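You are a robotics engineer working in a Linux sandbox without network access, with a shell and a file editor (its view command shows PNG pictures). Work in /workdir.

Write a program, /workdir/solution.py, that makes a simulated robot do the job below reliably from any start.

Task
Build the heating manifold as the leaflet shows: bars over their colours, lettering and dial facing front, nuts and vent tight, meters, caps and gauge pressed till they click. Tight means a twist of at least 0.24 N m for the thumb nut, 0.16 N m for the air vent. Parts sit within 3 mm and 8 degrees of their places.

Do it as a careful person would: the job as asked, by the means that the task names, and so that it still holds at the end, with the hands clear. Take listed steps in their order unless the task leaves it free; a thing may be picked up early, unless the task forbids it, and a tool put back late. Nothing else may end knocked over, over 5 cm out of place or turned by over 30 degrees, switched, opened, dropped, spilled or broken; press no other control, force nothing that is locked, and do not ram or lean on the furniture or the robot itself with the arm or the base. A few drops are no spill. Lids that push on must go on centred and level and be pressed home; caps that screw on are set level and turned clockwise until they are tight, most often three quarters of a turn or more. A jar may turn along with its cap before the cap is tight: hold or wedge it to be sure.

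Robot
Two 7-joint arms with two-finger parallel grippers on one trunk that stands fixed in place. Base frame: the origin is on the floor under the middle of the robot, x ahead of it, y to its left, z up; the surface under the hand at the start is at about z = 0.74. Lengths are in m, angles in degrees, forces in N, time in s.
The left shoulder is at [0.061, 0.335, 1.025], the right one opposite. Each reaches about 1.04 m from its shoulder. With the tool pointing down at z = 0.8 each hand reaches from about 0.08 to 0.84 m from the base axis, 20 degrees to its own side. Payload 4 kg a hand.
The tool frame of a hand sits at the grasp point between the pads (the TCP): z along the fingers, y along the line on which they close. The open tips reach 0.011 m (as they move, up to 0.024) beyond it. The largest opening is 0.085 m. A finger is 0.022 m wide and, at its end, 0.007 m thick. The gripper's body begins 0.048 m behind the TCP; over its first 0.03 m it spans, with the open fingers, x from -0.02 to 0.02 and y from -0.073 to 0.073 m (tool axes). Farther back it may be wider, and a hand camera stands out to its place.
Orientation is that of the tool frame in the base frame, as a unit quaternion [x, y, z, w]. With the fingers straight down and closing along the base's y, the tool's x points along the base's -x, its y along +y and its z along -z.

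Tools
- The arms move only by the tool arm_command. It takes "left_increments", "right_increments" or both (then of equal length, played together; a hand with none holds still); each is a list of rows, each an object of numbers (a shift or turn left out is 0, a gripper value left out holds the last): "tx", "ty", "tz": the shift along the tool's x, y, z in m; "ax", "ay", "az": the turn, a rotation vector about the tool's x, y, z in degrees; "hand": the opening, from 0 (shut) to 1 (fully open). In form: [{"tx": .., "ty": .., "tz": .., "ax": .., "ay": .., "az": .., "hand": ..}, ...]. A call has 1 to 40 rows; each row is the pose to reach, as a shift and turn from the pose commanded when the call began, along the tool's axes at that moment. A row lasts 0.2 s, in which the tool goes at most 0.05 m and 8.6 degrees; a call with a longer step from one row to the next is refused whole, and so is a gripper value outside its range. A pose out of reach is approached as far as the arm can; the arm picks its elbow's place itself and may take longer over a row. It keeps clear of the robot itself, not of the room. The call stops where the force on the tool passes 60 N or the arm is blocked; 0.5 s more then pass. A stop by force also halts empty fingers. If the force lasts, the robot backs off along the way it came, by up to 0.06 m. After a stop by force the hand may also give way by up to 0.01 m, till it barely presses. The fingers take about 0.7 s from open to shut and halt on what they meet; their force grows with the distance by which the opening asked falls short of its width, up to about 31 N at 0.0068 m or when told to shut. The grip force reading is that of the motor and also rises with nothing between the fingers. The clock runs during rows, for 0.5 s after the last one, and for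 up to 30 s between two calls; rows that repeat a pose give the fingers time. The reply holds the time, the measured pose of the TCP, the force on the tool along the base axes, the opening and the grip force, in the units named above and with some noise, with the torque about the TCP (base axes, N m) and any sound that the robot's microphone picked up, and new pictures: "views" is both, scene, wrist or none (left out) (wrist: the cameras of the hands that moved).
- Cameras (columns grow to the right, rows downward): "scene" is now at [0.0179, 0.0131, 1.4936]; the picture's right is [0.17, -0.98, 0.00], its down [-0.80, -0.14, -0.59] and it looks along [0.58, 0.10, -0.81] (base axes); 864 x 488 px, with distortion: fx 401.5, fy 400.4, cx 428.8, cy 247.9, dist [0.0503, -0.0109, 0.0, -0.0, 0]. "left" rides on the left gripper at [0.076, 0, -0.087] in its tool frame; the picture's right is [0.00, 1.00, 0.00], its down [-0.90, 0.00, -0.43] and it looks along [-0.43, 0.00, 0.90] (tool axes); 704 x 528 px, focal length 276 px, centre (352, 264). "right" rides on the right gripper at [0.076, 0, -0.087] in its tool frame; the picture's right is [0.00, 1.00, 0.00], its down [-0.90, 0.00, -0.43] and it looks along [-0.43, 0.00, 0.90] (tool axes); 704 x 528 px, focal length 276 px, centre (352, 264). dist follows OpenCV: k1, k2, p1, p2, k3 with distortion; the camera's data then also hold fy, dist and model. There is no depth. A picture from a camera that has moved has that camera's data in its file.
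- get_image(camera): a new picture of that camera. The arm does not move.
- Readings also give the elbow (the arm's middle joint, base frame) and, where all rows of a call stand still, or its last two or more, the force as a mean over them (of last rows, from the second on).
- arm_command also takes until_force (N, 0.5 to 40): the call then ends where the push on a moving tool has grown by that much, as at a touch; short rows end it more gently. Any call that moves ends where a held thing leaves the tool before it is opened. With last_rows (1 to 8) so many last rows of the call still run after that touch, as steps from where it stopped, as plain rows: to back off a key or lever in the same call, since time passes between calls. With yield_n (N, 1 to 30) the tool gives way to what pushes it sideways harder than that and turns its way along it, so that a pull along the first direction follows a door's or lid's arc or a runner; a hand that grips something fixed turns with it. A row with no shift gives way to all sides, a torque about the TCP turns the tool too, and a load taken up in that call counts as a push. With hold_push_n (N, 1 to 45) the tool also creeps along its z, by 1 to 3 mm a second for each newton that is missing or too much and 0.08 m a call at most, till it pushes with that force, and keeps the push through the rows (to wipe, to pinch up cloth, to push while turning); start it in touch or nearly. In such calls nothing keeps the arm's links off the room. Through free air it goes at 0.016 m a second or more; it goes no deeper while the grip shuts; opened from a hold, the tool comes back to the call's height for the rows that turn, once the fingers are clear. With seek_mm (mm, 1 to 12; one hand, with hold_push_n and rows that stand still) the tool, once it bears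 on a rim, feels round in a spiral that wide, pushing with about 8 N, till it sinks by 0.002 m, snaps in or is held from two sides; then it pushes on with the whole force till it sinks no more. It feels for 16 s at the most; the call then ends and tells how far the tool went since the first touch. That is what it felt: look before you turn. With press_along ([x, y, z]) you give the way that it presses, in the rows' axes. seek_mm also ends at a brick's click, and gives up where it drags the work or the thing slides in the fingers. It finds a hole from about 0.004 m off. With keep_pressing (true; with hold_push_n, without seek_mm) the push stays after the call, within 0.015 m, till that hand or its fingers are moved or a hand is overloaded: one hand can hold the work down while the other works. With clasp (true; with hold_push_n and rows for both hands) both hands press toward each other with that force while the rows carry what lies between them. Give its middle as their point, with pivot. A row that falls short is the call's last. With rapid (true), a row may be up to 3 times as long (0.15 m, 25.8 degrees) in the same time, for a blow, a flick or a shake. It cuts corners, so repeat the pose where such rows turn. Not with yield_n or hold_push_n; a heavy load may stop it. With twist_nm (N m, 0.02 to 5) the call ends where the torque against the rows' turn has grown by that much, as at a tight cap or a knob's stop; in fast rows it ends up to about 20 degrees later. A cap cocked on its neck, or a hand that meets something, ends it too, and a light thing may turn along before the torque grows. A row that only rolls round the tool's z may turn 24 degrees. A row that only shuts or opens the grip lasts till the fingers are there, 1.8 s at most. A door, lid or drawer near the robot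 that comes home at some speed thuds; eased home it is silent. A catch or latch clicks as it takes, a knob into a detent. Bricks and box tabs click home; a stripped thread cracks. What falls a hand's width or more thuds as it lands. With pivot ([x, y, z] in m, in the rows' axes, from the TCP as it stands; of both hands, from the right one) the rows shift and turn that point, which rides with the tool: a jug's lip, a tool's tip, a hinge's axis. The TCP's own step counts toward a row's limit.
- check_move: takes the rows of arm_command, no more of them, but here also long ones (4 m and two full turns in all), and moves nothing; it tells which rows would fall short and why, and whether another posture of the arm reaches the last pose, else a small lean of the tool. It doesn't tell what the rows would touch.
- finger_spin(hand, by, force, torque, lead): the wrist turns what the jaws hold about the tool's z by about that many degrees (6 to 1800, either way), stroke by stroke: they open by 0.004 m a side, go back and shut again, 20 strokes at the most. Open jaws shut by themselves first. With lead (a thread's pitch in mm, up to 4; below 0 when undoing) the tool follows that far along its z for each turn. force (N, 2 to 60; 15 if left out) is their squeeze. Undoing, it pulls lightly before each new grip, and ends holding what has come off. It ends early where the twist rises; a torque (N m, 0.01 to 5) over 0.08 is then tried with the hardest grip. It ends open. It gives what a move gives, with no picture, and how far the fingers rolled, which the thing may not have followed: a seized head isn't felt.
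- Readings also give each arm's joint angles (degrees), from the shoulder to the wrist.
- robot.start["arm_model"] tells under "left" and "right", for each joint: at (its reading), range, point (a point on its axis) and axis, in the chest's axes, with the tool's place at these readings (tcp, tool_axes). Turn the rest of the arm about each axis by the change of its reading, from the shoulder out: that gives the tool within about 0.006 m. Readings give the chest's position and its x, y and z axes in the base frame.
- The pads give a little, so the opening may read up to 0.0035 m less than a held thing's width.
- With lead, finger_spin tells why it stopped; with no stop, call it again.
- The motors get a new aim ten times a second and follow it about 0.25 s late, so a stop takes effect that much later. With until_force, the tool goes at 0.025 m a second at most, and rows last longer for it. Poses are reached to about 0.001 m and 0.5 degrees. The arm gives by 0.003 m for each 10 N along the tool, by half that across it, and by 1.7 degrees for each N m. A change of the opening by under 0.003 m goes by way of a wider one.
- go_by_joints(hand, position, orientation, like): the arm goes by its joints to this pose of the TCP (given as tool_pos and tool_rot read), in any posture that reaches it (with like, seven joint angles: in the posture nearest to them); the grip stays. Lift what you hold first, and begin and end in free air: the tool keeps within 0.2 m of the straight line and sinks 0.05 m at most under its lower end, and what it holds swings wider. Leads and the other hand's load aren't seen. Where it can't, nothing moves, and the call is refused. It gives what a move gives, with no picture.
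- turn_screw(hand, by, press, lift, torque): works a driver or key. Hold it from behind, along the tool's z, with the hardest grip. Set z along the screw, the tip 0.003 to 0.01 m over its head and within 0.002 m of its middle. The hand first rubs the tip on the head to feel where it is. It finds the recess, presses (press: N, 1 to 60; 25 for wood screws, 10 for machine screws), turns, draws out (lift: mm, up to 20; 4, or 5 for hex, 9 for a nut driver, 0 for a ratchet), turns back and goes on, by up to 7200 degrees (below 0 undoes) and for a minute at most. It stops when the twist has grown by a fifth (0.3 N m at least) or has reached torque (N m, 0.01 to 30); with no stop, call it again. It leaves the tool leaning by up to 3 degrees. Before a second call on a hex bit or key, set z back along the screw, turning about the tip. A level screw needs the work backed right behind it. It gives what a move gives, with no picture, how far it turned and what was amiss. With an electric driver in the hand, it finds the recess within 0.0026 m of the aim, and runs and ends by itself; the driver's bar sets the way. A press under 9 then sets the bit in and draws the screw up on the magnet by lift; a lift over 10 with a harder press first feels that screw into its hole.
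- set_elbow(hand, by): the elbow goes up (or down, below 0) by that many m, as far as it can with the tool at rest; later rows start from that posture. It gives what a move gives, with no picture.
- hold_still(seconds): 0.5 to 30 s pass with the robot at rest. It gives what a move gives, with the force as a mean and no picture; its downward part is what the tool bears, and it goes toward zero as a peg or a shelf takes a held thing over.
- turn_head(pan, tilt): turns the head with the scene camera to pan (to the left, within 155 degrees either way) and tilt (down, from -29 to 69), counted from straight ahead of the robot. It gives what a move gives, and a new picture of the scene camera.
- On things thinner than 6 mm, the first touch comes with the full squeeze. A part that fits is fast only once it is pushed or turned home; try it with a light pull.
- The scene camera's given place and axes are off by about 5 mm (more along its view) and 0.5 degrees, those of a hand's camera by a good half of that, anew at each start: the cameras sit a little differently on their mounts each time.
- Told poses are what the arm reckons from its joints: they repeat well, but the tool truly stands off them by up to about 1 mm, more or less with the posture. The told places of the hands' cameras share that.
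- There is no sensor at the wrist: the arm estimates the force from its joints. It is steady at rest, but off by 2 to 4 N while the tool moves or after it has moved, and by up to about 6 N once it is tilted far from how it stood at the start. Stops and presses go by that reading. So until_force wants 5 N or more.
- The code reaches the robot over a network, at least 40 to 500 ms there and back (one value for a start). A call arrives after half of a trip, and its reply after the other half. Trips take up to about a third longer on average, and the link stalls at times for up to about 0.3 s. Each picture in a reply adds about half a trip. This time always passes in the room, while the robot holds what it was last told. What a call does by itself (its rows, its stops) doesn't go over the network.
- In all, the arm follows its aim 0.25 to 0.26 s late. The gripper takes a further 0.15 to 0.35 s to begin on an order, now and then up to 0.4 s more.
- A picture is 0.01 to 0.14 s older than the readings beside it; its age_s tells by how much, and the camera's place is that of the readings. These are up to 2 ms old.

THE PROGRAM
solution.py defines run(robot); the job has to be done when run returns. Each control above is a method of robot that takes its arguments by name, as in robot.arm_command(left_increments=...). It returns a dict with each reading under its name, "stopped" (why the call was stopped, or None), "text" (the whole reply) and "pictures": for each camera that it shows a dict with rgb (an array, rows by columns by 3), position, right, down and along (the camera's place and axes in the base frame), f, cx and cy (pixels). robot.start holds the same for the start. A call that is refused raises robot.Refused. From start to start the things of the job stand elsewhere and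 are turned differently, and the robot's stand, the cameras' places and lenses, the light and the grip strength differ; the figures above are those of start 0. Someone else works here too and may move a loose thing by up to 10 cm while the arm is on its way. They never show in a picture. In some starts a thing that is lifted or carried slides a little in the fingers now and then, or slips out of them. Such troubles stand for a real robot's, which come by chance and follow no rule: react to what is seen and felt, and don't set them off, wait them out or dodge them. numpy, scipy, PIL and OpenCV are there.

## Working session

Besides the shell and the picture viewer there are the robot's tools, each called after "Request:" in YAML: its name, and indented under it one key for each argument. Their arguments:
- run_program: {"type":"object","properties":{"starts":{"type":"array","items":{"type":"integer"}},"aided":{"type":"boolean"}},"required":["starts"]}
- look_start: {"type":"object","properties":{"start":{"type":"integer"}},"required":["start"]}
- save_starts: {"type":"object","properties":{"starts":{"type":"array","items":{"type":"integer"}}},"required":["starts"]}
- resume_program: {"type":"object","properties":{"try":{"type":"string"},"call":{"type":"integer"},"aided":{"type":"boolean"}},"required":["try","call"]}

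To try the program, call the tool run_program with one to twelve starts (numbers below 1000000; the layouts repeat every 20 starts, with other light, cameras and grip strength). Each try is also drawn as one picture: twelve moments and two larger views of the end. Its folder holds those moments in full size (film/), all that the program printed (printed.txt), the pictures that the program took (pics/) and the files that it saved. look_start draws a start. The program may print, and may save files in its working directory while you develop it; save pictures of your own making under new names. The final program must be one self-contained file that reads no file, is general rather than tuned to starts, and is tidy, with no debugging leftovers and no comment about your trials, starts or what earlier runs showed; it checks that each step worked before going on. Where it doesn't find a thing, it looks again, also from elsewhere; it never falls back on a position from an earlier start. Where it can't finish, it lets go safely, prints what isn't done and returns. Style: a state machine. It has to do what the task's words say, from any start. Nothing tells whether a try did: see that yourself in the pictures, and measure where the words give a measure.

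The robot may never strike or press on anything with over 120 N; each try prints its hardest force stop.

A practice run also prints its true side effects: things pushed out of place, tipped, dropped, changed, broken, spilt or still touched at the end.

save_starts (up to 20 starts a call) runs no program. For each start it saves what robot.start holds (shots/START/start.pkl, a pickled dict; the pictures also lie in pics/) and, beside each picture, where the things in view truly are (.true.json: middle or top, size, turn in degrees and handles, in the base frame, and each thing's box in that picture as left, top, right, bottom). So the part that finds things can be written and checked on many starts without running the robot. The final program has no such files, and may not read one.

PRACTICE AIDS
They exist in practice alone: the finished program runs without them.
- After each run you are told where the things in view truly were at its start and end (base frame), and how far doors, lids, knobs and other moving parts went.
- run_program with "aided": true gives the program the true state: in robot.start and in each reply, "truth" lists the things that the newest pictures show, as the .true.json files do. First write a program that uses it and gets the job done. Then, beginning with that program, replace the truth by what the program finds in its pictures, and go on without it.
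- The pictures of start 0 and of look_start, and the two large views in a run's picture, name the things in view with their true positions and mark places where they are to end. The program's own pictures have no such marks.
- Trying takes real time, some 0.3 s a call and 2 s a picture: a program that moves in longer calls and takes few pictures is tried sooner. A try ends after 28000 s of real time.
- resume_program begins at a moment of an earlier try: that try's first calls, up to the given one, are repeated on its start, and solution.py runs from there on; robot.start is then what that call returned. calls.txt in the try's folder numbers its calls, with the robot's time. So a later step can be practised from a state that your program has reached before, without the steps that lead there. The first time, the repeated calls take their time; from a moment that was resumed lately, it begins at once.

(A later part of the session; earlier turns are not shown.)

```bash
cd /workdir && cat src/c_vision.py src/d_bench.py
```

```text
# ----------------------------------------------------------------------------
# Pictures: finding things by their colours and fitting shapes to their edges
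# ----------------------------------------------------------------------------

def camera_place(picture):
    axes = Rotation.from_matrix(np.array([picture["right"], picture["down"], picture["along"]]).T)
    return frame(axes.as_matrix(), 1000 * np.array(picture["position"]))


class View:
    """A picture, the place of its camera, and the shapes that stand in the way, each with its pose."""

    def __init__(self, picture, place, blockers=(), bench_tint=None):
        self.place, self.blockers = place, list(blockers)
        self.focal = np.array([picture["f"], picture.get("fy", picture["f"])])
        self.centre = np.array([picture["cx"], picture["cy"]]) - 0.5
        self.dist = np.array(picture.get("dist", np.zeros(5)), float)
        rgb = np.float32(picture["rgb"])
        self.size = np.array(rgb.shape[1::-1])
        self.lab = cv2.GaussianBlur(cv2.cvtColor(rgb / 255, cv2.COLOR_RGB2Lab), (0, 0), 0.6)
        logs = np.log(cv2.GaussianBlur(rgb, (0, 0), 0.7) + 4)
        tints = logs[..., ::2] - logs[..., 1:2]
        if bench_tint is None:
            pixels, shown = self.sees(carry(inv(place), dots(range(280, 700, 10), range(-500, 500, 10), [BENCH_Z])))
            bench_tint = np.median(self.read(tints, pixels[shown]), 0)
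        self.bench_tint = bench_tint
        red, blue = np.moveaxis(tints - bench_tint, 2, 0)
        self.colours = {"bench": (abs(red) < 0.07) & (abs(blue) < 0.11),
                        "wood": (red > 0.06) & (red < 0.35) & (blue < 0.0),
                        "grey": (red < 0.03) & (red > -0.3) & (blue > 0.11) & (blue < 0.5),
                        "blue": (blue > 0.5) | (red < -0.3) & (blue > 0.3),
                        "red": (red > 0.3) & (blue > -0.2),
                        "brass": blue < -0.25}
        light = self.lab[..., 0] / np.median(self.lab[..., 0][self.colours["bench"]])
        self.colours.update(dark=light < 0.33, lit=light > 0.33, pale=light > 0.85, dull=light < 0.85)

    def read(self, image, pixels):
        columns, rows = np.moveaxis(np.clip(np.rint(pixels), 0, self.size - 1).astype(int), -1, 0)
        return image[rows, columns]

    def pixels(self, points):
        """Pixels of points given in the camera's frame."""
        flat = points[..., :2] / np.maximum(points[..., 2:], 1.0)
        if self.dist.any():
            r2 = np.minimum((flat ** 2).sum(-1, keepdims=True), 4.0)
            flat = flat * (1 + r2 * (self.dist[0] + r2 * (self.dist[1] + r2 * self.dist[4])))
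        return self.centre + self.focal * flat

    def project(self, points):
        return self.pixels(carry(inv(self.place), points))

    def scale(self, place):
        """Pixels to the mm at this pose."""
        return self.focal[0] / norm(place[:3, 3] - self.place[:3, 3])

    def sees(self, points, blockers=()):
        """Pixels of points given in the camera's frame, and which of them are in plain sight."""
        pixels = self.pixels(points)
        shown = (points[:, 2] > 10) & (pixels > 3).all(1) & (pixels < self.size - 4).all(1)
        for shape, place in self.blockers + list(blockers):
            relative = inv(place) @ self.place
            shown[shown] = ~shape.hides(relative[:3, 3], carry(relative, points[shown]), 1.0)
        return pixels, shown

    def cover(self, shapes, grown=0):
        """The pixels that the shapes cover, grown by so many pixels."""
        mask = np.zeros(self.size[::-1], np.uint8)
        for shape, place in shapes:
            for prism in shape.prisms:
                corners = carry(inv(self.place) @ place, prism.corners)
                if corners[:, 2].min() > 5:
                    cv2.fillConvexPoly(mask, cv2.convexHull(np.int32(np.rint(self.pixels(corners)))), 1)
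        return cv2.dilate(mask, cv2.getStructuringElement(cv2.MORPH_ELLIPSE, (2 * grown + 1,) * 2)) > 0

    def clear(self, shapes=()):
        """The pixels that neither the hands nor these shapes cover."""
        mask = ~self.cover(self.blockers, 4) & ~self.cover(shapes, 2)
        mask[[0, -1]] = mask[:, [0, -1]] = False
        return mask

    def outline(self, shape, relative, blockers=()):
        """The visible edge points of a shape at `relative` to the camera, their pixels and normals."""
        points, tangents = shape.edges(inv(relative)[:3, 3])
        pixels, shown = self.sees(carry(relative, points), blockers)
        points, tangents, pixels = points[shown], tangents[shown], pixels[shown]
        run = self.pixels(carry(relative, points + 0.5 * tangents)) - pixels
        return points, pixels, run[:, ::-1] * [1, -1] / np.maximum(norm(run, axis=1), 1e-9)[:, None]

    def nearest_edges(self, pixels, normals, reach):
        """How far along each normal the picture has an edge, and how clear it is (0 to 1)."""
        steps = np.arange(-reach - 1, reach + 1.01, 0.5)
        spots = np.float32(pixels[:, None] + steps[None, :, None] * normals[:, None])
        profile = cv2.remap(self.lab, spots, None, cv2.INTER_LINEAR, borderMode=cv2.BORDER_REPLICATE)
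        slope = norm(profile[:, 2:] - profile[:, :-2], axis=2)
        middle, steps = slope[:, 1:-1], steps[2:-2]
        peak = (middle >= slope[:, :-2]) & (middle >= slope[:, 2:])
        best = np.argmax(peak * middle * np.exp(-(steps / reach) ** 2), 1)
        rows = np.arange(len(best))
        a, b, c = slope[rows, best], slope[rows, best + 1], slope[rows, best + 2]
        offsets = steps[best] + 0.25 * (a - c) / np.minimum(a - 2 * b + c, -1e-6)
        return np.clip(offsets, -reach, reach), peak[rows, best] * b * b / (b * b + 9)


def align(shape, terms, spread, farthest, blockers=()):
    """Fit unknowns x so that the shape's edges lie on those of the pictures, up to `farthest` pixels off.

    Each term is a view and a function of x that gives the shape's pose in its camera's frame.
    Returns x and the share of the edges that found a match.
    """
    x, weights = np.zeros(len(spread)), 1 / np.maximum(spread, 1e-4) ** 2
    for reach in [*farthest * 0.75 ** np.arange(np.log(1.7 / farthest) / np.log(0.75)), 1.5, 1.5]:
        slopes, offsets, clear = [], [], []
        for view, relative in terms:
            points, pixels, normals = view.outline(shape, relative(x), blockers)
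            if len(points):
                offset, clearness = view.nearest_edges(pixels, normals, reach)
                shifts = [view.pixels(carry(relative(x + 0.01 * unit), points)) - pixels for unit in np.eye(len(x))]
                slopes.append((np.array(shifts) * normals).sum(2).T / 0.01)
                offsets.append(offset)
                clear.append(clearness)
        if sum(map(len, offsets)) < 12:
            return x, 0.0
        trust = np.concatenate([each * min(1, 50 / len(each)) for each in clear])
        slopes, offsets, clear = np.vstack(slopes), np.concatenate(offsets), np.concatenate(clear)
        step = np.zeros(len(x))
        for _ in range(6):
            weighted = slopes.T * (trust / (1 + ((offsets - slopes @ step) / (0.3 * reach)) ** 2))
            step = np.linalg.solve(weighted @ slopes + np.diag(weights), weighted @ offsets - weights * x)
        x = x + step
    return x, np.mean(clear * (np.abs(offsets - slopes @ step) < 1.2))


def fit(views, shape, place, spread, reach, blockers=()):
    """The pose within about `reach` of `place` at which the shape matches best, and how well.

    `spread` tells how unsure x, y, z, yaw, pitch and roll are, in the shape's own axes.
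    """
    terms = [(view, lambda x, start=inv(view.place) @ place: start @ pose(*x)) for view in views]
    x, quality = align(shape, terms, spread, max(4.0, reach * views[0].scale(place)), blockers)
    return place @ pose(*x), quality


def best_fit(views, shape, places, *arguments):
    return max((fit(views, shape, place, *arguments) for place in places), key=lambda result: result[1])


def colour_share(sights, colour, points):
    """For each row of points, the share that has this colour; a sight is a view and its clear pixels."""
    seen = hits = 0
    for view, clear in sights:
        pixels = view.project(points)
        shown = view.read(clear, pixels)
        seen, hits = seen + shown.sum(-1), hits + (shown & view.read(view.colours[colour], pixels)).sum(-1)
    return hits / np.maximum(seen, 0.6 * points.shape[-2])


def candidates(sights, kind, rests, spots, least):
    """The best poses of a kind by its colours, trying each resting pose at each spot."""
    rows = []
    for number, rest in enumerate(rests):
        paint = [(colour, carry(rest, points)) for colour, points in kind.paint]
        chosen = spots[colour_share(sights, paint[0][0], spots[:, None] + paint[0][1][::5]) > least / 2]
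        scores = np.mean([colour_share(sights, colour, chosen[:, None] + points) for colour, points in paint], 0)
        rows.append(np.c_[scores, np.full(len(scores), number), chosen + rest[:3, 3]][scores >= least])
    rows, places = np.vstack(rows), []
    while len(rows) and len(places) < 12:
        best = rows[np.argmax(rows[:, 0])]
        distances = norm(rows[:, 2:] - best[2:], axis=1)
        as_good = rows[(distances < 14) & (rows[:, 0] > best[0] - 0.02)]
        number = as_good[np.argmin(norm(as_good[:, 2:] - as_good[:, 2:].mean(0), axis=1)), 1]
        places.append(frame(rests[int(number)][:3, :3], as_good[as_good[:, 1] == number, 2:].mean(0)))
        rows = rows[distances > 0.7 * kind.shape.radius]
    return places


def sense(view, kind, place):
    """How well the sides that face the camera look as they should, from -1 to 1; 0 if none does."""
    votes = []
    for colour, points, normal in kind.signs:
        points = carry(place, points)
        sight = view.place[:3, 3] - points.mean(0)
        pixels, shown = view.sees(carry(inv(view.place), points))
        if sight @ place[:3, :3] @ normal > 0.2 * norm(sight) and shown.mean() > 0.6:
            votes.append(2 * view.read(view.colours[colour], pixels[shown]).mean() - 1)
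    return np.mean(votes) if votes else 0.0


def stands_out(view, clear, kind, place):
    """How well the kind at this pose matches a patch of its colour with bare bench around it (0 to 1)."""
    scale = view.scale(place)
    inner, outer = (view.cover([(kind.shape, place)], int(grown)) for grown in (1.5 + scale, 3 + 3.5 * scale))
    ring = outer & ~inner
    bare = (ring & clear & view.colours["bench"]).sum() / max((ring & clear).sum(), 0.5 * ring.sum(), 1)
    colour, points = kind.paint[0]
    points = carry(place, points)[None]
    body = colour_share([(view, clear)], colour, points) + 1 - colour_share([(view, clear)], "bench", points)
    return min(bare, body[0] / 2)


# ----------------------------------------------------------------------------
# What stands on the bench
# ----------------------------------------------------------------------------

CELL = 5                 # of the height map
NOWHERE = pose(2000)     # stands for the pose of what has not been seen yet


@dataclass(eq=False)
class Thing:
    kind: Kind
    place: np.ndarray
    holder: "Thing" = None          # the bracket, rack or stand with which it goes

    def root(self):
        return self.holder or self

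    def footprint(self):
        return cv2.convexHull(np.float32(carry(self.place, self.kind.shape.corners)[:, :2]))

    def overlaps(self, other):
        return cv2.intersectConvexConvex(self.footprint(), other.footprint())[0] > 100

    def blends(self, other, view):
        """Whether the two cover much the same part of a picture."""
        hulls = [cv2.convexHull(np.float32(view.project(carry(thing.place, thing.kind.shape.corners))))
                 for thing in (self, other)]
        return cv2.intersectConvexConvex(*hulls)[0] > 0.5 * min(map(cv2.contourArea, hulls))


def turns(kind, step, z=0.0):
    return [pose(z=z, yaw=yaw) for yaw in np.arange(0, kind.repeat or 1, step)]


def cells(points):
    """Column and row of each point in the height map."""
    return np.int32(np.clip(np.rint(points[:, :2] / CELL) + [0, 200], 0, [239, 399]))


class Bench:
    def __init__(self):
        self.leaflet, self.bracket, self.rack = NOWHERE, Thing(BRACKET, NOWHERE), Thing(RACK, NOWHERE)
        bars = [Thing(kind, raised(NOWHERE, STAND_Z), Thing(STAND, NOWHERE)) for kind in (RED_BAR, BLUE_BAR)]
        self.things = [self.bracket, self.rack, *bars, *(bar.holder for bar in bars),
                       *(Thing(kind, NOWHERE @ slot, self.rack) for kind, slot in RACKED)]
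        self.missing = [self.rack, *(bar.holder for bar in bars)]   # holders that have to be found
        self.astray = set()                                         # parts that may have fallen over

    def located(self):
        return [thing for thing in self.things if thing.root() not in self.missing]

    def shapes(self, *without):
        return [(thing.kind.shape, thing.place) for thing in self.located() if thing not in without]

    def loose(self):
        return [thing for thing in self.things if thing.kind.grips and not thing.holder]

    def shift(self, thing, place):
        """Note a thing's new pose; all that goes with it follows. Returns the change."""
        change = place @ inv(thing.place)
        for other in self.things:
            if other.root() is thing.root():
                other.place = change @ other.place
        return change

    # -- room

    def floor(self, step):
        """Spots of the bench that the leaflet, the boxes and the walls leave free."""
        spots = dots(range(-660, 76, step), range(-620, 612, step), [0])
        return carry(self.leaflet, spots[(spots[:, 0] < -8) | (abs(spots[:, 1]) > 218)])

    def relief(self, *without):
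        """A map of how high things reach."""
        heights = np.full((400, 240), BENCH_Z, np.float32)
        solids = [carry(place, prism.corners) for shape, place in self.shapes(*without) + [(LEAFLET_STEPS, self.leaflet)]
                  for prism in shape.prisms]
        for corners in sorted(solids, key=lambda corners: corners[:, 2].max()):
            cv2.fillConvexPoly(heights, cv2.convexHull(cells(corners)), float(corners[:, 2].max()))
        return heights

    def free_spots(self, thing):
        """A few places with room around them, as near to both arms as may be."""
        room = CELL * cv2.distanceTransform(np.uint8(self.relief(thing) <= BENCH_Z), cv2.DIST_L2, 5)
        spots = dots(range(350, 700, 10), range(-350, 351, 10), [BENCH_Z])
        room = room[tuple(cells(spots).T[::-1])] - norm(thing.kind.shape.corners[:, :2], axis=1).max()
        cost = norm(abs(spots[:, :2]) + [-60, 335], axis=1) + 5 * np.maximum(70 - room, 0)
        chosen = []
        for spot in spots[room > 20][np.argsort(cost[room > 20])]:
            if len(chosen) < 3 and all(norm(spot - other) > 110 for other in chosen):
                chosen.append(spot)
        return chosen

    def gaps(self, shape, place, *without):
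        """How far the hand's shape at this pose stays from each thing near it."""
        gaps = [LEAFLET.shape.gap(carry(inv(self.leaflet) @ place, shape.skin)).min()]
        extent = norm(shape.corners @ place[:2, :3].T, axis=1).max()
        for other, where in self.shapes(*without):
            if apart(place, where) < other.radius + extent:
                relative = inv(where) @ place
                gaps.append(min(other.gap(carry(relative, shape.skin)).min(),
                                shape.gap(carry(inv(relative), other.skin)).min()))
        return np.array(gaps)

    # -- finding things

    def clear(self, view, *without):
        """The pixels that no known thing but these covers."""
        return view.clear(self.shapes(*without) + [(Shape(LEAFLET.shape.drawn), self.leaflet)])

    def find_missing(self, views):
        """Look for the missing holders, each as a whole with what it holds."""
        for root in list(self.missing):
            group = [(thing.kind, inv(root.place) @ thing.place) for thing in self.things if thing.root() is root]
            shape = sum((kind.shape.moved(place) for kind, place in group[1:]), group[0][0].shape.moved(group[0][1]))
            paint = [(colour, carry(place, points)) for kind, place in group if kind.shape.radius > 100
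                     for colour, points in kind.paint]
            whole = Kind("whole", shape, paint, 360 if root is self.bracket else 180)
            sights = [(view, self.clear(view, *self.loose())) for view in views]
            fits = [best_fit([min(views, key=lambda view: apart(view.place, place))], shape,
                             [place, place @ pose(yaw=180)], (6, 6, 0, 3), 12, self.shapes(*self.loose()))
                    for place in [root.place, *candidates(sights, whole, turns(whole, 5), self.floor(7), 0.55)[:3]]]
            place, quality = max(fits, key=lambda result: result[1])
            if quality > 0.55:
                self.shift(root, place)
                self.missing.remove(root)

    def match(self, view, thing, spread, heights=(0,)):
        """Where a picture shows a part in a holder near its known pose, or that much higher; None if it doesn't."""
        kind, (colour, points) = thing.kind, thing.kind.paint[0]
        best, least = None, 0.3
        for height, yaw in itertools.product(heights, (0, 20, -20) if kind.repeat == 60 else (0,)):
            place, quality = fit([view], kind.shape, thing.place @ pose(z=height, yaw=yaw),
                                 (*spread, 6 * bool(kind.repeat)), 4, self.shapes(thing))
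            score = quality * colour_share([(view, view.clear())], colour, carry(place, points)) - 0.08 * bool(height)
            if score > least:
                best, least = place, score
        return best

    def check_rack(self, view, kinds):
        """Look whether parts of these kinds stand in their holes."""
        for kind, slot in RACKED:
            thing = Thing(kind, self.rack.place @ slot, self.rack)
            vacant = all(apart(thing.place, other.place) > 15 for other in self.things)
            if kind in kinds and vacant and self.match(view, thing, (2, 2, 0)) is not None:
                self.things.append(thing)

    def guesses(self, view, clear):
        """Kinds and poses that the colours of a picture suggest. Fallen parts are only told from nearby."""
        spots = self.floor(3)
        busy = cv2.dilate(np.uint8(clear & ~view.colours["bench"]), np.ones((5, 5)))
        spots = spots[view.read(busy, view.project(spots + [0, 0, 12])) > 0]
        distances = norm(spots - view.place[:3, 3], axis=1)
        for kind in (*SCATTERED, *(kind for kind in (METER, VENT, GAUGE, *FALLEN) if kind.part in self.astray)):
            near = distances < (520 if kind in SCATTERED else min(420, 1.7 * (view.place[2, 3] - BENCH_Z)))
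            rests = turns(kind, 4 if kind.part is STRAP else 12 if kind.repeat > 60 else 60)
            for place in candidates([(view, clear)], kind, rests, spots[near], 0.55):
                for yaw in {60: (0, 20, 40), 360: (0, 180)}.get(kind.repeat, (0,)):
                    yield kind, place @ pose(yaw=yaw)

    def notice(self, view):
        """Bring the loose parts up to date with a picture; returns those that it shows."""
        known, clear = self.shapes(*self.loose()), self.clear(view, *self.loose())
        for thing in self.loose():
            if colour_share([(view, clear)], "bench", carry(thing.place, thing.kind.paint[0][1])) > 0.7:
                self.things.remove(thing)
        loose, found = self.loose(), []
        for number, (kind, place) in enumerate([(old.kind, old.place) for old in loose] + [*self.guesses(view, clear)]):
            whole = view.sees(carry(inv(view.place) @ place, kind.shape.skin[::3]))[1].mean() > 0.8
            if whole and stands_out(view, clear, kind, place) > 0.5:
                place, quality = fit([view], kind.shape, place, (3, 3, 0, 10 * bool(kind.repeat)), 4, known)
                distinct = stands_out(view, clear, kind, place)
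                if quality > 0.5 and distinct > 0.7 and quality + distinct > 1.4:
                    score = quality + distinct + 0.2 * sense(view, kind, place) + 0.03 * (number < len(loose))
                    found.append((score, Thing(kind, place)))
        fresh = []
        for _, thing in sorted(found, key=lambda entry: -entry[0]):
            rivals = fresh + [old for old in loose if thing.kind.righting and old.kind.part is not thing.kind.part]
            if not any(thing.overlaps(other) or thing.blends(other, view) for other in rivals):
                fresh.append(thing)
        self.things = [old for old in self.things if old not in loose or not any(map(old.overlaps, fresh))] + fresh
        return fresh
```

```bash
cd /workdir && cat src/e_arm.py src/f_plan.py
```

```text
# ----------------------------------------------------------------------------
# The arms
# ----------------------------------------------------------------------------

MOUNT = pose(76.3, 0, -86.5, pitch=-25.5) @ pose(yaw=90)   # the hand camera in the tool frame, as told
FARTHEST, NEAREST = 722.0, 270.0                           # of the wrist from the shoulder


class Setback(Exception):
    """A step did not go as planned."""


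def course(stops, speed):
    """Rows of x, y, z, yaw, lean and roll from the first stop through the others, easing in and out of each leg."""
    rows = [stops[0]]
    for stop in stops[1:]:
        here = rows[-1]
        count = max(norm((stop - here)[:3]) / speed, norm((stop - here)[3:]) / 7.0)
        if count > 0.02:
            paces = np.ones(int(np.ceil(count + 0.8)))
            paces[[0, -1]] = 0.6
            rows += [here + share * (stop - here) for share in np.cumsum(paces) / paces.sum()]
    return np.array(rows)


def thinned(poses):
    """The way from the first pose on, with further poses wherever a step is too long for one row."""
    result = []
    for last, tool in zip(poses, poses[1:]):
        turn, shift = Rotation.from_matrix(last[:3, :3].T @ tool[:3, :3]).as_rotvec(), (tool - last)[:3, 3]
        count = int(max(np.degrees(norm(turn)) / 8.0, norm(shift) / 47.0)) + 1
        result += [frame(last[:3, :3] @ Rotation.from_rotvec(turn * share).as_matrix(), last[:3, 3] + shift * share)
                   for share in np.arange(1, count + 1) / count]
    return result or poses


def expect_free(reply):
    if reply["stopped"]:
        raise Setback(reply["stopped"])


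class Arm:
    def __init__(self, robot, side):
        self.robot, self.side = robot, side
        self.sign = 1 if side == "left" else -1
        model = robot.start["arm_model"][side]
        chest = frame(np.array(robot.start["chest axes"]).T, 1000 * np.array(robot.start["chest position"]))
        self.shoulder, elbow, wrist, tcp = carry(chest, 1000 * np.array([*model["point"][1::2], model["tcp"]]))
        self.upper, self.fore, self.hand = norm(elbow - self.shoulder), norm(wrist - elbow), norm(tcp - wrist)
        self.mount, self.bench_tint = MOUNT, None
        self.datum = np.zeros(3)    # the told position less the one that agrees with BENCH_Z
        self.calibrated = self.parked = self.clicked = False
        self.read(robot.start)

    def read(self, reply):
        self.reply = reply
        rotation = Rotation.from_quat(reply[self.side + "_tool_rot"])
        self.tool = frame(rotation.as_matrix(), 1000 * np.array(reply[self.side + "_tool_pos"]) - self.datum)
        self.width = 1000 * reply[self.side + "_gripper_width"]
        self.joints = reply[self.side + "_joint angles"]
        self.clicked |= "snap" in str(reply.get("heard"))
        return reply

    def call(self, control, **arguments):
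        self.parked = False
        try:
            return self.read(getattr(self.robot, control)(**arguments))
        except self.robot.Refused as refusal:
            raise Setback(f"{control} was refused: {refusal}")

    def view(self):
        """The hand camera's picture of the last reply."""
        picture = self.reply["pictures"][self.side]
        tool = frame((camera_place(picture) @ inv(MOUNT))[:3, :3], self.tool[:3, 3])
        view = View(picture, tool @ self.mount, [(gripper_shape(round(self.width), False), tool)], self.bench_tint)
        self.bench_tint = view.bench_tint
        return view

    # -- reach

    def wrist(self, tool):
        return tool[:3, 3] - self.hand * tool[:3, 2] - self.shoulder

    def winding(self, tool):
        """The hand's yaw from the arm's plane, 0 to 360; the last joint's stop lies at 0."""
        return (yaw_of(tool) - heading(self.wrist(tool))) % 360

    def wrist_angles(self, tool):
        """The last three joint angles at a pose, with the elbow on top."""
        wrist, upper, fore = self.wrist(tool), self.upper, self.fore
        reach = np.clip(norm(wrist), NEAREST / 2, FARTHEST)
        bend = np.degrees(np.arccos((reach ** 2 - upper ** 2 - fore ** 2) / (2 * upper * fore)))
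        lift = np.degrees(np.arccos(wrist[2] / norm(wrist))
                          - np.arccos((reach ** 2 + upper ** 2 - fore ** 2) / (2 * reach * upper)))
        hand = pose(yaw=heading(wrist), pitch=lift + bend).T @ tool
        return heading(hand[:2, 2]), tilt_of(hand), heading([hand[2, 0], -hand[2, 1]])

    def within_reach(self, tool, about=None):
        """The pose tilted about a point (the TCP) just enough to be reached, and that tilt."""
        about = tool[:3, 3] if about is None else about
        outward = pose(*about, heading(about - self.shoulder))
        tilted, tilt = tool, 0.0
        while norm(self.wrist(tilted)) > FARTHEST and tilt < 50:
            tilt += 0.25
            tilted = outward @ pose(pitch=-tilt) @ inv(outward) @ tool
        return tilted, tilt

    def coordinates(self, tool=None):
        """x, y, z, yaw, lean and roll of a pose or of the hand, with the yaw counted so as not to cross the stop."""
        winding = 180 - self.sign * self.joints[6] if tool is None else self.winding(tool)
        tool = self.tool if tool is None else tool
        yaw, pitch, roll = Rotation.from_matrix((tool @ pose(pitch=180))[:3, :3]).as_euler("ZYX", degrees=True)
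        near = heading(self.wrist(tool)) + winding
        return np.array([*tool[:3, 3], near + wrap(yaw - near), -pitch, roll])

    # -- motion

    def follow(self, poses, opening=None, **options):
        """Go through the poses, one row each."""
        while poses:
            rows = []
            for tool in poses[:40]:
                step = inv(self.tool) @ tool
                turn = Rotation.from_matrix(step[:3, :3]).as_rotvec(degrees=True)
                if norm(turn) > 160:
                    break
                rows.append(dict(zip(("tx", "ty", "tz", "ax", "ay", "az"), map(float, [*step[:3, 3] / 1000, *turn]))))
                if opening is not None:
                    rows[-1]["hand"] = float(min(opening / FULL_OPENING, 1))
            poses = poses[len(rows):]
            extras = {key: value for key, value in options.items() if key != "views" or not poses}
            if self.call("arm_command", **{self.side + "_increments": rows}, **extras)["stopped"]:
                break
        return self.reply

    def travel(self, target, clearance, cruise, depth, **options):
        """Go to the target, or above it, keeping the TCP over the height that `clearance` asks of each pose.

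        The hand turns and crosses nearly upright, no lower than `cruise` and no deeper in than x = `depth`.
        """
        def needed(stop):
            return clearance(self.within_reach(tool_pose(*stop[:2], max(stop[2], BENCH_Z + 150), *stop[3:]))[0])

        self.raise_elbow()
        here, there = self.coordinates(), self.coordinates(target)
        there[2] = max(there[2], needed(there))
        corners = [np.r_[min(depth, stop[0]), stop[1:4], np.clip(stop[4:], -15, 15)] for stop in (here, there)]
        if norm((there - here)[:2]) < 50 and abs(wrap(there[3] - here[3])) < 20:
            corners, cruise, there[3] = [], 0.0, here[3] + wrap(there[3] - here[3])
        way = course([here, *corners, there], 38)
        between = [0.0, *map(needed, (way[1:] + way[:-1]) / 2), 0.0]
        lows = np.max([list(map(needed, way)), between[1:], between[:-1]], 0)
        lows[1:-1] = np.maximum(lows[1:-1], cruise)
        rows = np.arange(len(way))
        way[:, 2] = np.maximum(way[:, 2], (lows - 24 * np.maximum(abs(rows[:, None] - rows) - 0.5, 0)).max(1))
        stops = [*course([here, way[0]], 38)[1:], *way[1:], *course([way[-1], there], 38)[1:]]
        poses = thinned([self.tool] + [self.within_reach(tool_pose(*stop))[0] for stop in stops])
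        expect_free(self.follow(poses, **options))
        if not alike(self.tool, poses[-1], 9, 3):
            raise Setback(f"the {self.side} arm fell short of its goal")

    def line(self, target, speed, about=None, **options):
        """Straight to the target, tilted about a point if it is out of reach."""
        here, there = self.coordinates(), self.coordinates(self.within_reach(target, about)[0])
        there[3] = here[3] + wrap(there[3] - here[3])
        poses = [tool_pose(*stop) for stop in course([here, there], speed)]
        return self.follow(poses[1:] or poses, **options)

    def grip(self, opening, **options):
        return self.follow([self.tool], opening, **options)

    def raise_elbow(self):
        """Keep the elbow above the line from shoulder to wrist, away from walls."""
        if abs(self.joints[2]) > 25:
            self.call("set_elbow", hand=self.side, by=0.3)


# ----------------------------------------------------------------------------
# The leaflet's steps, and choosing an arm and a grip for each move
# ----------------------------------------------------------------------------

@dataclass(eq=False)
class Job:
    name: str
    kind: Kind
    base: "Job"             # whose part carries this one; None for the bracket
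    seat: np.ndarray        # in the frame of that part
    entry: float            # it may first touch this far above its seat
    clicks: bool = False
    twist: float = 0.0      # N m to which it is screwed tight, with a margin
    thread: float = 0.0     # it rests this far above its seat before it is screwed down
    thing: Thing = None     # the part, once it is set on
    fast: bool = False      # it has clicked, is tight or needs neither
    sure: bool = False      # it has been seen or felt there since
    done: bool = False


def leaflet_jobs():
    red = Job("red bar", RED_BAR, None, pose(0, -ROW_Y, CRADLE_Z), 22)
    blue = Job("blue bar", BLUE_BAR, None, pose(0, ROW_Y, CRADLE_Z), 22)
    studs, ports = list(enumerate((-STUD_X, STUD_X), 1)), list(enumerate(PORT_X[:3], 1))
    return [red, blue,
            *(Job(f"strap {n}", STRAP, None, pose(x, 0, 66, 90), 27) for n, x in studs),
            *(Job(f"thumb nut {n}", NUT, None, pose(x, 0, 81.7), 17, twist=0.34, thread=7.3) for n, x in studs),
            *(Job(f"insert {n}", INSERT, blue, pose(x, 0, 31, 30), 13) for n, x in ports),
            *(Job(f"cap {n}", CAP, blue, pose(x, 0, 30), 32, clicks=True) for n, x in ports),
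            Job("air vent", VENT, blue, pose(PORT_X[3], 0, 32), 13, twist=0.24, thread=4.5),
            *(Job(f"meter {n}", METER, red, pose(x, 0, 32, 30), 13, clicks=True) for n, x in ports),
            *(Job(f"collar {n}", COLLAR, red, pose(x, 0, 30), 62) for n, x in ports),
            Job("gauge", GAUGE, red, pose(PORT_X[3], 0, 32), 13, clicks=True)]


@dataclass(eq=False)
class Plan:
    arm: Arm
    thing: Thing
    grip: Grip
    goal: np.ndarray        # the thing's pose as it is let go
    result: Thing = None    # what then stands on the bench or in stock; None on the manifold


def same_poses(kind, place):
    """The poses at which a kind is as it is at this one."""
    return [place @ pose(yaw=yaw) for yaw in range(0, 360, kind.repeat or 15)]


def squeezed(held, grip):
    """The pose in the tool's frame that a part takes as the fingers centre and square it."""
    pinch = (grip.place @ grip.pinch())[:3, 3]
    turn = Rotation.align_vectors([[0, 1, 0]], [held[:3, :3] @ grip.place[:3, 1]])[0].as_matrix() @ held[:3, :3]
    return frame(turn, carry(held, pinch) * [1, 0, 1] - turn @ pinch)


def reach_in(kind, grip):
    """How far the hand has to back out of a grip to be clear of the part."""
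    points = carry(inv(grip.place), kind.shape.skin)
    return gripper_tip(grip.width) - points[abs(points[:, 0]) < 20, 2].min() + 5


def posture_cost(arm, tool, rise, most_tilt):
    """How awkward a pose is for an arm that must also reach `rise` higher; infinite if it cannot."""
    wrist = arm.wrist(tool)
    across = max(0.0, -arm.sign * tool[1, 3], -arm.sign * (wrist + arm.shoulder)[1])
    if across > 270 or not NEAREST < norm(wrist) < FARTHEST + 40 or not 35 <= arm.winding(tool) <= 325:
        return np.inf
    twist, nod, spin = arm.wrist_angles(tool)
    tilt = arm.within_reach(raised(tool, rise))[1] / most_tilt
    if tilt > 1 or abs(twist) > 100 or not 20 <= nod <= 112 or abs(spin) > 145:
        return np.inf
    return 20 * tilt + 80 * tilt ** 2 + (spin / 60) ** 2 + (twist / 40) ** 2 + (across / 100) ** 2


class Planner:
    """Weighs the ways to take one thing and to set it down. Tool poses that have failed count against a way."""

    def __init__(self, bench, arms, thing, failed):
        self.bench, self.arms, self.thing, self.failed = bench, arms, thing, failed
        self.known = {}

    def crowding(self, grip, tool):
        hand = gripper_shape(grip.opening)
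        if carry(tool, hand.corners)[:, 2].min() < BENCH_Z + 1:
            return np.inf
        gaps = self.bench.gaps(hand, tool, self.thing)
        return np.inf if gaps.min() < 1 else 0.5 * (np.maximum(9 - gaps, 0) ** 2).sum()

    def cost(self, arm, grip, place, rise, most_tilt):
        tool = place @ grip.place
        key = (arm, grip.opening, rise, most_tilt, np.int32(np.rint(tool * 50)).tobytes())
            cost = posture_cost(arm, tool, rise, most_tilt)
            if cost < np.inf:
                cost += self.crowding(grip, tool) + 60 * sum(
                    other is arm and alike(tool, where, 25, 25) for other, where in self.failed)
            self.known[key] = cost

    def best(self, grips, goals, rise):
        """The best plan among the grips and the goals, each a pose and what results there; or None."""
        least, best = np.inf, None
        for grip, arm in itertools.product(sorted(grips, key=lambda grip: grip.cost), self.arms):
            if grip.cost >= least:
                break
            first = grip.cost + self.cost(arm, grip, self.thing.place, 15, 8)
            for goal, result in goals:
                if first < least and (total := first + self.cost(arm, grip, goal, rise, 3.5)) < least:
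                    least, best = total, Plan(arm, self.thing, grip, goal, result)
        return best

    def to_seat(self, seat, rise):
        kind = self.thing.kind
        return self.best(kind.grips, [(goal, None) for goal in same_poses(kind, seat)], rise)

    def to_bench(self, way):
        """A move to a free spot from which the next one can be made."""
        results = [Thing(way.result, pose(*spot, yaw)) for spot in self.bench.free_spots(self.thing)
                   for yaw in range(0, 360, 30)]
        if way.result.righting:
            results = [result for result in results if any(
                self.cost(arm, grip, result.place, 15, 8) < 40 for grip in way.result.righting.grips for arm in self.arms)]
        return self.best(way.grips, [(result.place @ way.release, result) for result in results], 15)

    def next_move(self, seat, rise):
        """Straight to the seat if that can be done, else turned upright or brought to a better spot."""
        kind = self.thing.kind
        plan = self.to_bench(kind.righting) if kind.righting else self.to_seat(seat, rise)
        if not plan and kind not in (RED_BAR, BLUE_BAR):
            plan = self.to_bench(Way(kind.grips, pose(), kind))
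        return plan

    def in_place(self, upright):
        """A grip on the thing where it sits."""
        choice = [grip for grip in self.thing.kind.grips if not upright or grip.place[2, 2] < -0.999]
        return self.best(choice, [(self.thing.place, None)], 0)
```

```bash
cd /workdir && cat src/g_machine.py
```

```text
# ----------------------------------------------------------------------------
# The state machine. Each state is a method that returns the next one.
# ----------------------------------------------------------------------------

MOST_TRIES = 12          # setbacks and extra moves in one job
PITCH = 1.25             # of the threads


class Builder:
    def __init__(self, robot):
        self.robot = robot
        self.arms = [Arm(robot, side) for side in ("left", "right")]
        self.bench, self.jobs = Bench(), leaflet_jobs()
        self.arm, self.job, self.plan = self.arms[0], None, None
        self.calibrated = False
        self.held = None        # the pose of the carried part in the tool's frame
        self.inside = False     # the fingers are at a part
        self.spots = None       # where a search has yet to look
        self.clues = []         # where it begins
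        self.failed = []        # arms and tool poses at which this job has met a setback
        self.tries = 0

    def run(self, state):
        while state:
            try:
                state = state()
            except Setback as setback:
                print(f"{self.job.name if self.job else 'survey'}: {setback}")
                self.tries += 1
                state = self.recover if self.tries < MOST_TRIES + 3 else self.finish

    # -- getting to know the bench

    def survey(self):
        """Find the leaflet and the bracket with the head camera."""
        for arm in self.arms:
            self.park(arm)
        for pan, tilt in ((0, 52), (15, 45), (-15, 58)):
            picture = self.arm.call("turn_head", pan=pan, tilt=tilt)["pictures"]["scene"]
            view = View(picture, camera_place(picture), [(gripper_shape(FULL_OPENING), arm.tool) for arm in self.arms])
            sights, area = [(view, view.clear())], (range(200, 1000, 6), range(-750, 750, 6), [BENCH_Z])
            leaflets = candidates(sights, LEAFLET, [pose()], dots(*area), 0.7)
            brackets = candidates(sights, BRACKET, turns(BRACKET, 5), dots(*area), 0.65)
            if leaflets and brackets:
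                self.bench.leaflet, self.bench.bracket.place = leaflets[0], brackets[0]
                return self.calibrate
        raise Setback("the bracket or the leaflet is not in sight")

    def calibrate(self):
        """Look round with each hand, and learn from the bracket just where its camera sits."""
        bench, overviews, all_views = self.bench, [], []
        for arm in self.arms[::-1]:
            self.use(arm)
            tools = [bench.leaflet @ tool_pose(x, arm.sign * 320, 300, 180, lean) for x, lean in ((-400, 0), (-150, -8))]
            middle = bench.bracket.place[:3, 3]
            for winding, lean, aside in ((180, -20, 20), (110, 20, 0), (50, 0, 0), (260, 15, 0)):
                tools.append(tool_pose(*middle, heading(middle - arm.shoulder) + winding, lean) @ pose(aside, 0, -185))
            views = [self.picture(tool) for tool in tools]
            nearby = candidates([(view, view.clear()) for view in views[2:]], BRACKET,
                                [bench.bracket.place @ pose(yaw=yaw) for yaw in np.arange(-6, 6.1, 1.5)],
                                dots(range(-42, 43, 3), range(-42, 43, 3), [0]), 0.6)
            if not nearby:
                raise Setback("the bracket is not where it was seen")
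            terms = [(view, lambda x, view=view: inv(view.place @ pose(*x[:6])) @ nearby[0] @ pose(*x[6:]))
                     for view in views]
            x, quality = align(BRACKET.shape, terms, (3, 3, 4, 0.15, 0.15, 0.15, 10, 10, 3, 2), 20)
            if quality < 0.5:
                raise Setback(f"the {arm.side} camera could not be set true")
            bench.bracket.place = raised(nearby[0] @ pose(*x[6:]), -x[8])
            arm.mount = arm.mount @ pose(*x[:6])
            arm.datum[2] += x[8]
            arm.read(arm.reply)
            for view in views:
                view.place = raised(view.place @ pose(*x[:6]), -x[8])
            overviews.append(views[1])
            all_views = views[2:] + all_views + views[:2]
        leaflets = candidates([(view, view.clear()) for view in overviews], LEAFLET, [bench.leaflet],
                              dots(range(-44, 45, 2), range(-44, 45, 2), [0]), 0.6)
        if leaflets:
            bench.leaflet = fit(overviews, LEAFLET.shape, leaflets[0], (5, 5), 5)[0]
        bench.find_missing(overviews)
        for view in all_views:
            bench.notice(view)
        self.calibrated = True
        return self.choose

    def search(self):
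        """Look at the next spot for what is lacking."""
        spot, winding = self.spots.pop(0)
        self.use(self.arms[0 if spot[1] > 0 else 1])
        x, y = max(spot[0], 380), spot[1]
        outward = np.array([x, y]) - self.arm.shoulder[:2]
        view = self.picture(tool_pose(x, y, BENCH_Z + 160, heading(outward) + winding, -15 * (norm(outward) > 420)))
        self.bench.find_missing([view])
        self.bench.check_rack(view, self.lacking())
        self.bench.notice(view)
        return self.choose

    # -- one part after the other

    def choose(self):
        """Decide what comes next."""
        bench = self.bench
        self.job, self.plan = next((job for job in self.jobs if not job.done), None), None
        if not self.job or self.tries >= MOST_TRIES:
            return self.finish
        if not self.calibrated:
            return self.survey
        if not bench.missing and not self.lacking():
            self.spots, self.clues = None, []
        elif self.spots is None:
            self.spots = self.search_spots()
        if self.spots:
            return self.search
        bench.missing = [thing for thing in bench.missing if apart(thing.place, NOWHERE) < 1]
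        if self.job.thing:
            return self.inspect
        taken = [job.thing for job in self.jobs]
        things = [thing for thing in bench.located() if thing.kind.part is self.job.kind and thing not in taken]
        for thing in sorted(things, key=lambda thing: (not thing.kind.righting, apart(thing.place, self.seat_of(self.job)))):
            self.plan = self.plan_move(thing, self.arms)
            if self.plan:
                return self.approach
        self.tries += 3
        self.spots = self.search_spots()
        raise Setback(f"no {self.job.kind.name} " + ("can be taken hold of" if things else "is in sight"))

    def approach(self):
        """Go over the part and see just where it is."""
        bench, plan, thing = self.bench, self.plan, self.plan.thing
        self.use(plan.arm)
        for extra in (0, 50):
            view = self.picture(raised(self.hover(plan), extra))
            if thing.holder:
                place = bench.match(view, thing, (3, 3, 0))
                if place is not None:
                    thing.place = place
                    break
            else:
                shown = [other for other in bench.notice(view)
                         if other.kind is thing.kind and apart(other.place, thing.place) < 15]
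                if shown:
                    thing = shown[0]
                    break
                if thing not in bench.things:
                    return self.miss(thing)
        else:
            return self.miss(thing)
        self.plan = self.plan_move(thing, [self.arm])
        if not self.plan:
            raise Setback(f"the {thing.kind.name} is out of this hand's reach")
        return self.grasp

    def grasp(self):
        arm, plan = self.arm, self.plan
        self.enter(15)
        self.held = squeezed(inv(arm.tool) @ plan.thing.place, plan.grip)
        self.bench.things.remove(plan.thing)
        expect_free(arm.line(raised(arm.tool, 22), 8))
        self.tries += bool(plan.result)
        return self.set_down if plan.result else self.carry

    def carry(self):
        """Bring the part over its seat, and see how it and the manifold lie."""
        job, plan, bench = self.job, self.plan, self.bench
        base = job.base.thing if job.base else bench.bracket
        for extra, reach in ((22, 4), (50, 10)):
            view = self.picture(raised(plan.goal @ inv(self.held), job.entry + extra))
            self.follow_slide(view)
            hiding = bench.shapes(base) + [(job.kind.shape, self.arm.tool @ self.held)]
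            place, quality = fit([view], base.kind.shape, base.place, (reach / 2, reach / 2, 1, reach / 8), reach, hiding)
            if quality > 0.45:
                plan.goal = bench.shift(base, place) @ plan.goal
                return self.seat
        self.miss_manifold()
        raise Setback("the manifold is not where it was")

    def seat(self):
        arm, job, plan = self.arm, self.job, self.plan
        if not self.lower(job.entry) and not (self.tries % 3 and "two sides" in str(arm.reply["stopped"])):
            expect_free(arm.line(raised(arm.tool, job.entry), 8))
            self.tries += 1
            if self.tries % 3:
                return self.carry
            self.bench.astray.add(job.kind)
            self.miss_manifold()
            raise Setback("it does not go on")
        self.held = None
        self.set_on(Thing(job.kind, plan.goal))
        return self.press if job.clicks else self.release

    def press(self):
        """Push the part home, harder at each further try."""
        if not self.arm.clicked:
            self.arm.line(raised(self.arm.tool, -9), 1.5, until_force=min(18 + 8 * self.tries, 38))
        return self.release

    def tighten(self):
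        arm, job = self.arm, self.job
        rolled, stops = 0.0, 0
        for _ in range(7):
            reply = arm.call("finger_spin", hand=arm.side, by=1800, force=20, torque=job.twist, lead=PITCH)
            if "torque asked for" not in (reply["stopped"] or ""):
                expect_free(reply)
            rolled += reply.get("fingers rolled", 0)
            stops = stops + 1 if reply["stopped"] else 0
            if stops and (stops > 1 or rolled * PITCH / 360 > 0.8 * job.thread):
                job.fast, job.thing.place = True, self.seat_of(job)
                return self.release
        raise Setback("it does not get tight")

    def release(self):
        self.withdraw()
        self.job.fast |= self.job.clicks and self.arm.clicked
        return self.inspect

    def inspect(self):
        """Look at the part on its seat. Where a doubt remains, or it isn't fast yet, the fingers go back to it."""
        job, bench = self.job, self.bench
        seen = None
        for view in self.views_of(job.thing):
            place = bench.match(view, job.thing, (2, 2, 3), (0, 7, 13))
            if place is not None:
                seen = place
                if apart(place, job.thing.place) < 2.6 and abs(place - job.thing.place)[2, 3] < 3.5:
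                    job.sure = True
                    break
        else:
            if seen is not None and not (job.fast and (job.clicks or job.twist)) and self.tries < 6:
                job.thing.place, job.thing = seen, None
                raise Setback("it does not sit as it should")
        if not job.fast or not job.sure:
            return self.regrip
        job.done, self.tries, self.failed = True, 0, []
        return self.choose

    def regrip(self):
        """Take hold of the part where it sits: to screw it down, to try it with a light pull or to feel that it is there."""
        job = self.job
        self.plan = Planner(self.bench, self.arms, job.thing, self.failed).in_place(upright=bool(job.twist))
        if not self.plan:
            raise Setback("no hand can get at it")
        self.use(self.plan.arm)
        arm = self.arm
        place = self.bench.match(self.picture(self.hover(self.plan)), job.thing, (2, 2, 0))
        if place is not None:
            job.thing.place = place
        try:
            self.enter(0)
        except Setback:
            if place is None:
                self.miss(job.thing)
                job.thing = None
            raise
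        job.sure, arm.clicked = True, False
        if job.twist and not job.fast:
            return self.tighten
        if job.clicks and not job.fast:
            self.tries += 1
            job.fast = bool(arm.line(raised(arm.tool, 4), 0.8, until_force=6)["stopped"])
            return self.release if job.fast else self.press
        return self.release

    def set_down(self):
        """Stand the part on the bench, or put it back where it came from."""
        plan = self.plan
        entry = 13 if plan.result.holder else 5
        self.follow_slide(self.picture(raised(plan.goal @ inv(self.held), entry + 20)))
        self.lower(entry, beyond=2.0 if plan.result.holder else 0.3)
        self.held = None
        self.bench.things.append(plan.result)
        self.withdraw()
        return self.choose

    # -- when a step has gone wrong, and the end

    def recover(self):
        """Get the hand free, with the part put back if it still has it."""
        arm, plan, job = self.arm, self.plan, self.job
        if self.held is not None:
            arm.grip(0)
            if self.holds():
                self.failed.append((arm, plan.goal @ plan.grip.place))
                plan.goal, plan.result = plan.thing.place, plan.thing
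                return self.set_down
            self.held = None
            self.bench.astray.add(job.kind)
            if not plan.result and apart(arm.tool, plan.goal) < 40:
                self.set_on(Thing(job.kind, plan.goal))
                self.clues += [arm.tool[:3, 3], plan.thing.place[:3, 3]]
            else:
                self.clues += list(np.linspace(plan.thing.place[:3, 3], arm.tool[:3, 3], 3))
                if plan.thing.kind in (RED_BAR, BLUE_BAR):
                    self.bench.things.append(plan.thing)
            self.spots, self.inside = None, False
        elif plan:
            self.failed.append((arm, plan.thing.place @ plan.grip.place))
        self.withdraw()
        return self.choose

    def finish(self):
        """Let go, move the hands clear and tell what isn't done."""
        try:
            if self.held is not None:
                self.arm.line(raised(self.arm.tool, BENCH_Z - self.arm.tool[2, 3]), 5, until_force=6)
                self.held = None
            if self.inside:
                self.withdraw()
            for arm in self.arms:
                self.park(arm)
        except Setback as setback:
            print(f"The hands could not be parked: {setback}")
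        undone = [job.name for job in self.jobs if not job.done]
        print("Not done: " + ", ".join(undone) if undone else "The manifold is built.")

    # -- bookkeeping

    def seat_of(self, job):
        return (job.base.thing if job.base else self.bench.bracket).place @ job.seat

    def plan_move(self, thing, arms):
        job = self.job
        return Planner(self.bench, arms, thing, self.failed).next_move(raised(self.seat_of(job), job.thread), job.entry)

    def set_on(self, thing):
        job = self.job
        job.thing, job.fast, job.sure = thing, not job.clicks and not job.twist, False
        thing.holder = self.bench.bracket
        self.bench.things.append(thing)

    def lacking(self):
        """The kinds of which fewer parts are known than the leaflet calls for."""
        wanted, known = [job.kind for job in self.jobs], [thing.kind.part for thing in self.bench.things]
        return {kind for kind in wanted if known.count(kind) < wanted.count(kind)}

    def miss(self, thing):
        """Note that a part is not where it was."""
        bench = self.bench
        print(f"{self.job.name}: the {thing.kind.name} is not where it was")
        if thing.holder and thing.holder.kind is STAND:
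            bench.missing.append(thing.holder)
        elif thing in bench.things:
            bench.things.remove(thing)
            bench.missing += [bench.rack] * (thing.holder is bench.rack)
        bench.astray.add(thing.kind.part)
        self.tries += 1
        self.clues.insert(0, thing.place[:3, 3])
        self.spots = None
        return self.choose

    def miss_manifold(self):
        self.bench.missing.append(self.bench.bracket)
        self.clues, self.spots = [self.bench.bracket.place[:3, 3]], None

    def search_spots(self):
        """Places to look at, each with the hand's winding: the clues, then the whole bench from two sides."""
        area = carry(self.bench.leaflet, dots((-400, -240, -100), (-500, -260, 0, 240, 460), [0]))
        area = sorted(area, key=lambda spot: norm(spot - (self.clues or [self.arm.tool[:3, 3]])[0]))
        return [(spot, winding) for spots, windings in ((self.clues, (180, 90)), (area, (180, 270)))
                for winding in windings for spot in spots]

    # -- motions

    def use(self, arm):
        for other in self.arms:
            if other is not arm:
                self.park(other)
        self.arm = arm

    def park(self, arm):
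        """Let an arm wait high at its own side."""
        if not arm.parked:
            self.arm, self.inside = arm, False
            self.travel(tool_pose(350, self.bench.leaflet[1, 3] + arm.sign * 400, BENCH_Z + 330, 180))
            arm.raise_elbow()
            arm.parked = True

    def travel(self, target, **options):
        """Move the working arm clear of everything on the bench; a part is carried no higher than need be."""
        arm, bench, loaded = self.arm, self.bench, self.held is not None
        body = gripper_shape(round(arm.width)).skin
        body = np.vstack([body, carry(self.held, self.plan.thing.kind.shape.skin) if loaded
                          else gripper_shape(FULL_OPENING).skin])
        relief = cv2.dilate(bench.relief(), cv2.getStructuringElement(cv2.MORPH_ELLIPSE, (7, 7)))
        unknown = 145 if bench.missing else 38 if self.spots or not loaded else 0
        relief = np.maximum(relief, BENCH_Z + unknown)

        def clearance(tool):
            points = carry(tool, body)
            return tool[2, 3] + (relief[tuple(cells(points).T[::-1])] - points[:, 2]).max() + 12

        depth = bench.leaflet[0, 3] - 20 - (0.7 * self.plan.thing.kind.shape.radius if loaded else 0)
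        arm.travel(target, clearance, 0.0 if loaded else BENCH_Z + 140, depth, **options)

    def picture(self, target):
        self.travel(target, views="wrist")
        return self.arm.view()

    def views_of(self, thing):
        """Pictures of a part on the manifold: the last one taken, if any, then two from other sides."""
        if self.arm.side in self.arm.reply.get("pictures", {}):
            yield self.arm.view()
        self.use(self.arms[0 if thing.place[1, 3] > 0 else 1])
        for winding in (110, 250):
            yaw = heading(thing.place[:3, 3] - self.arm.shoulder) + winding
            yield self.picture(tool_pose(*thing.place[:3, 3] + [0, 0, 90], yaw))

    @staticmethod
    def hover(plan):
        return plan.thing.place @ plan.grip.place @ pose(z=-reach_in(plan.thing.kind, plan.grip) - 20)

    def enter(self, rise):
        """Put the fingers round the part and close them, in a pose from which the hand can still rise."""
        arm, plan = self.arm, self.plan
        thing, grip = plan.thing, plan.grip
        higher = raised(thing.place @ grip.place, rise)
        tool = raised(arm.within_reach(higher, (higher @ grip.pinch())[:3, 3])[0], -rise)
        if apart(arm.tool, self.hover(plan)) > 15 or not alike(arm.tool, self.hover(plan), 80, 12):
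            self.travel(self.hover(plan))
        arm.grip(grip.opening)
        self.inside = True
        expect_free(arm.line(tool @ pose(z=-reach_in(thing.kind, grip)), 20))
        arm.line(tool, 5, until_force=12)
        if not alike(arm.tool, tool, 3.5, 5):
            raise Setback("the fingers met something")
        arm.grip(0)
        self.check_hold()

    def holds(self):
        return abs(self.arm.width - self.plan.grip.width) < 4

    def check_hold(self):
        if not self.holds():
            raise Setback(f"the fingers are {self.arm.width:.0f} mm apart, and not on the part")

    def follow_slide(self, view):
        """See how far the part has slid in the fingers."""
        self.check_hold()
        pinch = self.plan.grip.pinch()
        shape = self.plan.thing.kind.shape.moved(inv(pinch) @ self.held)
        start = self.arm.tool @ pinch
        fits = [fit([view], shape, raised(start, -drop), (2, 0.4, 2, 0, 2.5), 4) for drop in (0, 5, 10, 15)]
        place, quality = max(fits, key=lambda result: result[1] + 0.05 * (result is fits[0]))
        slide = inv(start) @ place
        if quality > 0.4 and (abs(slide[0, 3]) > 1.6 or abs(slide[2, 3]) > 2 or tilt_of(slide) > 3.5):
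            self.held = pinch @ slide @ inv(pinch) @ self.held

    def lower(self, entry, beyond=2.0):
        """Let the part down to its goal, feeling for the way in if it meets a rim; tells whether it got there."""
        arm, goal = self.arm, self.plan.goal
        arm.clicked = False
        above, below = raised(goal, entry + 3), raised(goal, -beyond)
        expect_free(arm.line(above @ inv(self.held), 10, above[:3, 3]))
        arm.line(below @ inv(self.held), 2.5, goal[:3, 3], until_force=8)
        self.check_hold()
        if not arm.clicked and (arm.tool @ self.held - goal)[2, 3] > 4.5 and entry > 5:
            arm.follow([arm.tool] * 5, hold_push_n=12, seek_mm=4, press_along=(-arm.tool[2, :3]).tolist(), views="wrist")
            self.follow_slide(arm.view())
        return arm.clicked or (arm.tool @ self.held - goal)[2, 3] < 5.5

    def withdraw(self):
        """Let go, back out along the fingers, rise clear of everything and open wide for a picture."""
        arm, plan = self.arm, self.plan
        if self.inside:
            arm.grip(max(plan.grip.opening, arm.width))
            arm.line(arm.tool @ pose(z=-reach_in(plan.thing.kind, plan.grip)), 8)
            self.inside = False
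        self.travel(raised(arm.tool, 15))
        arm.grip(FULL_OPENING, views="wrist")


def run(robot):
    builder = Builder(robot)
    builder.run(builder.choose)
```

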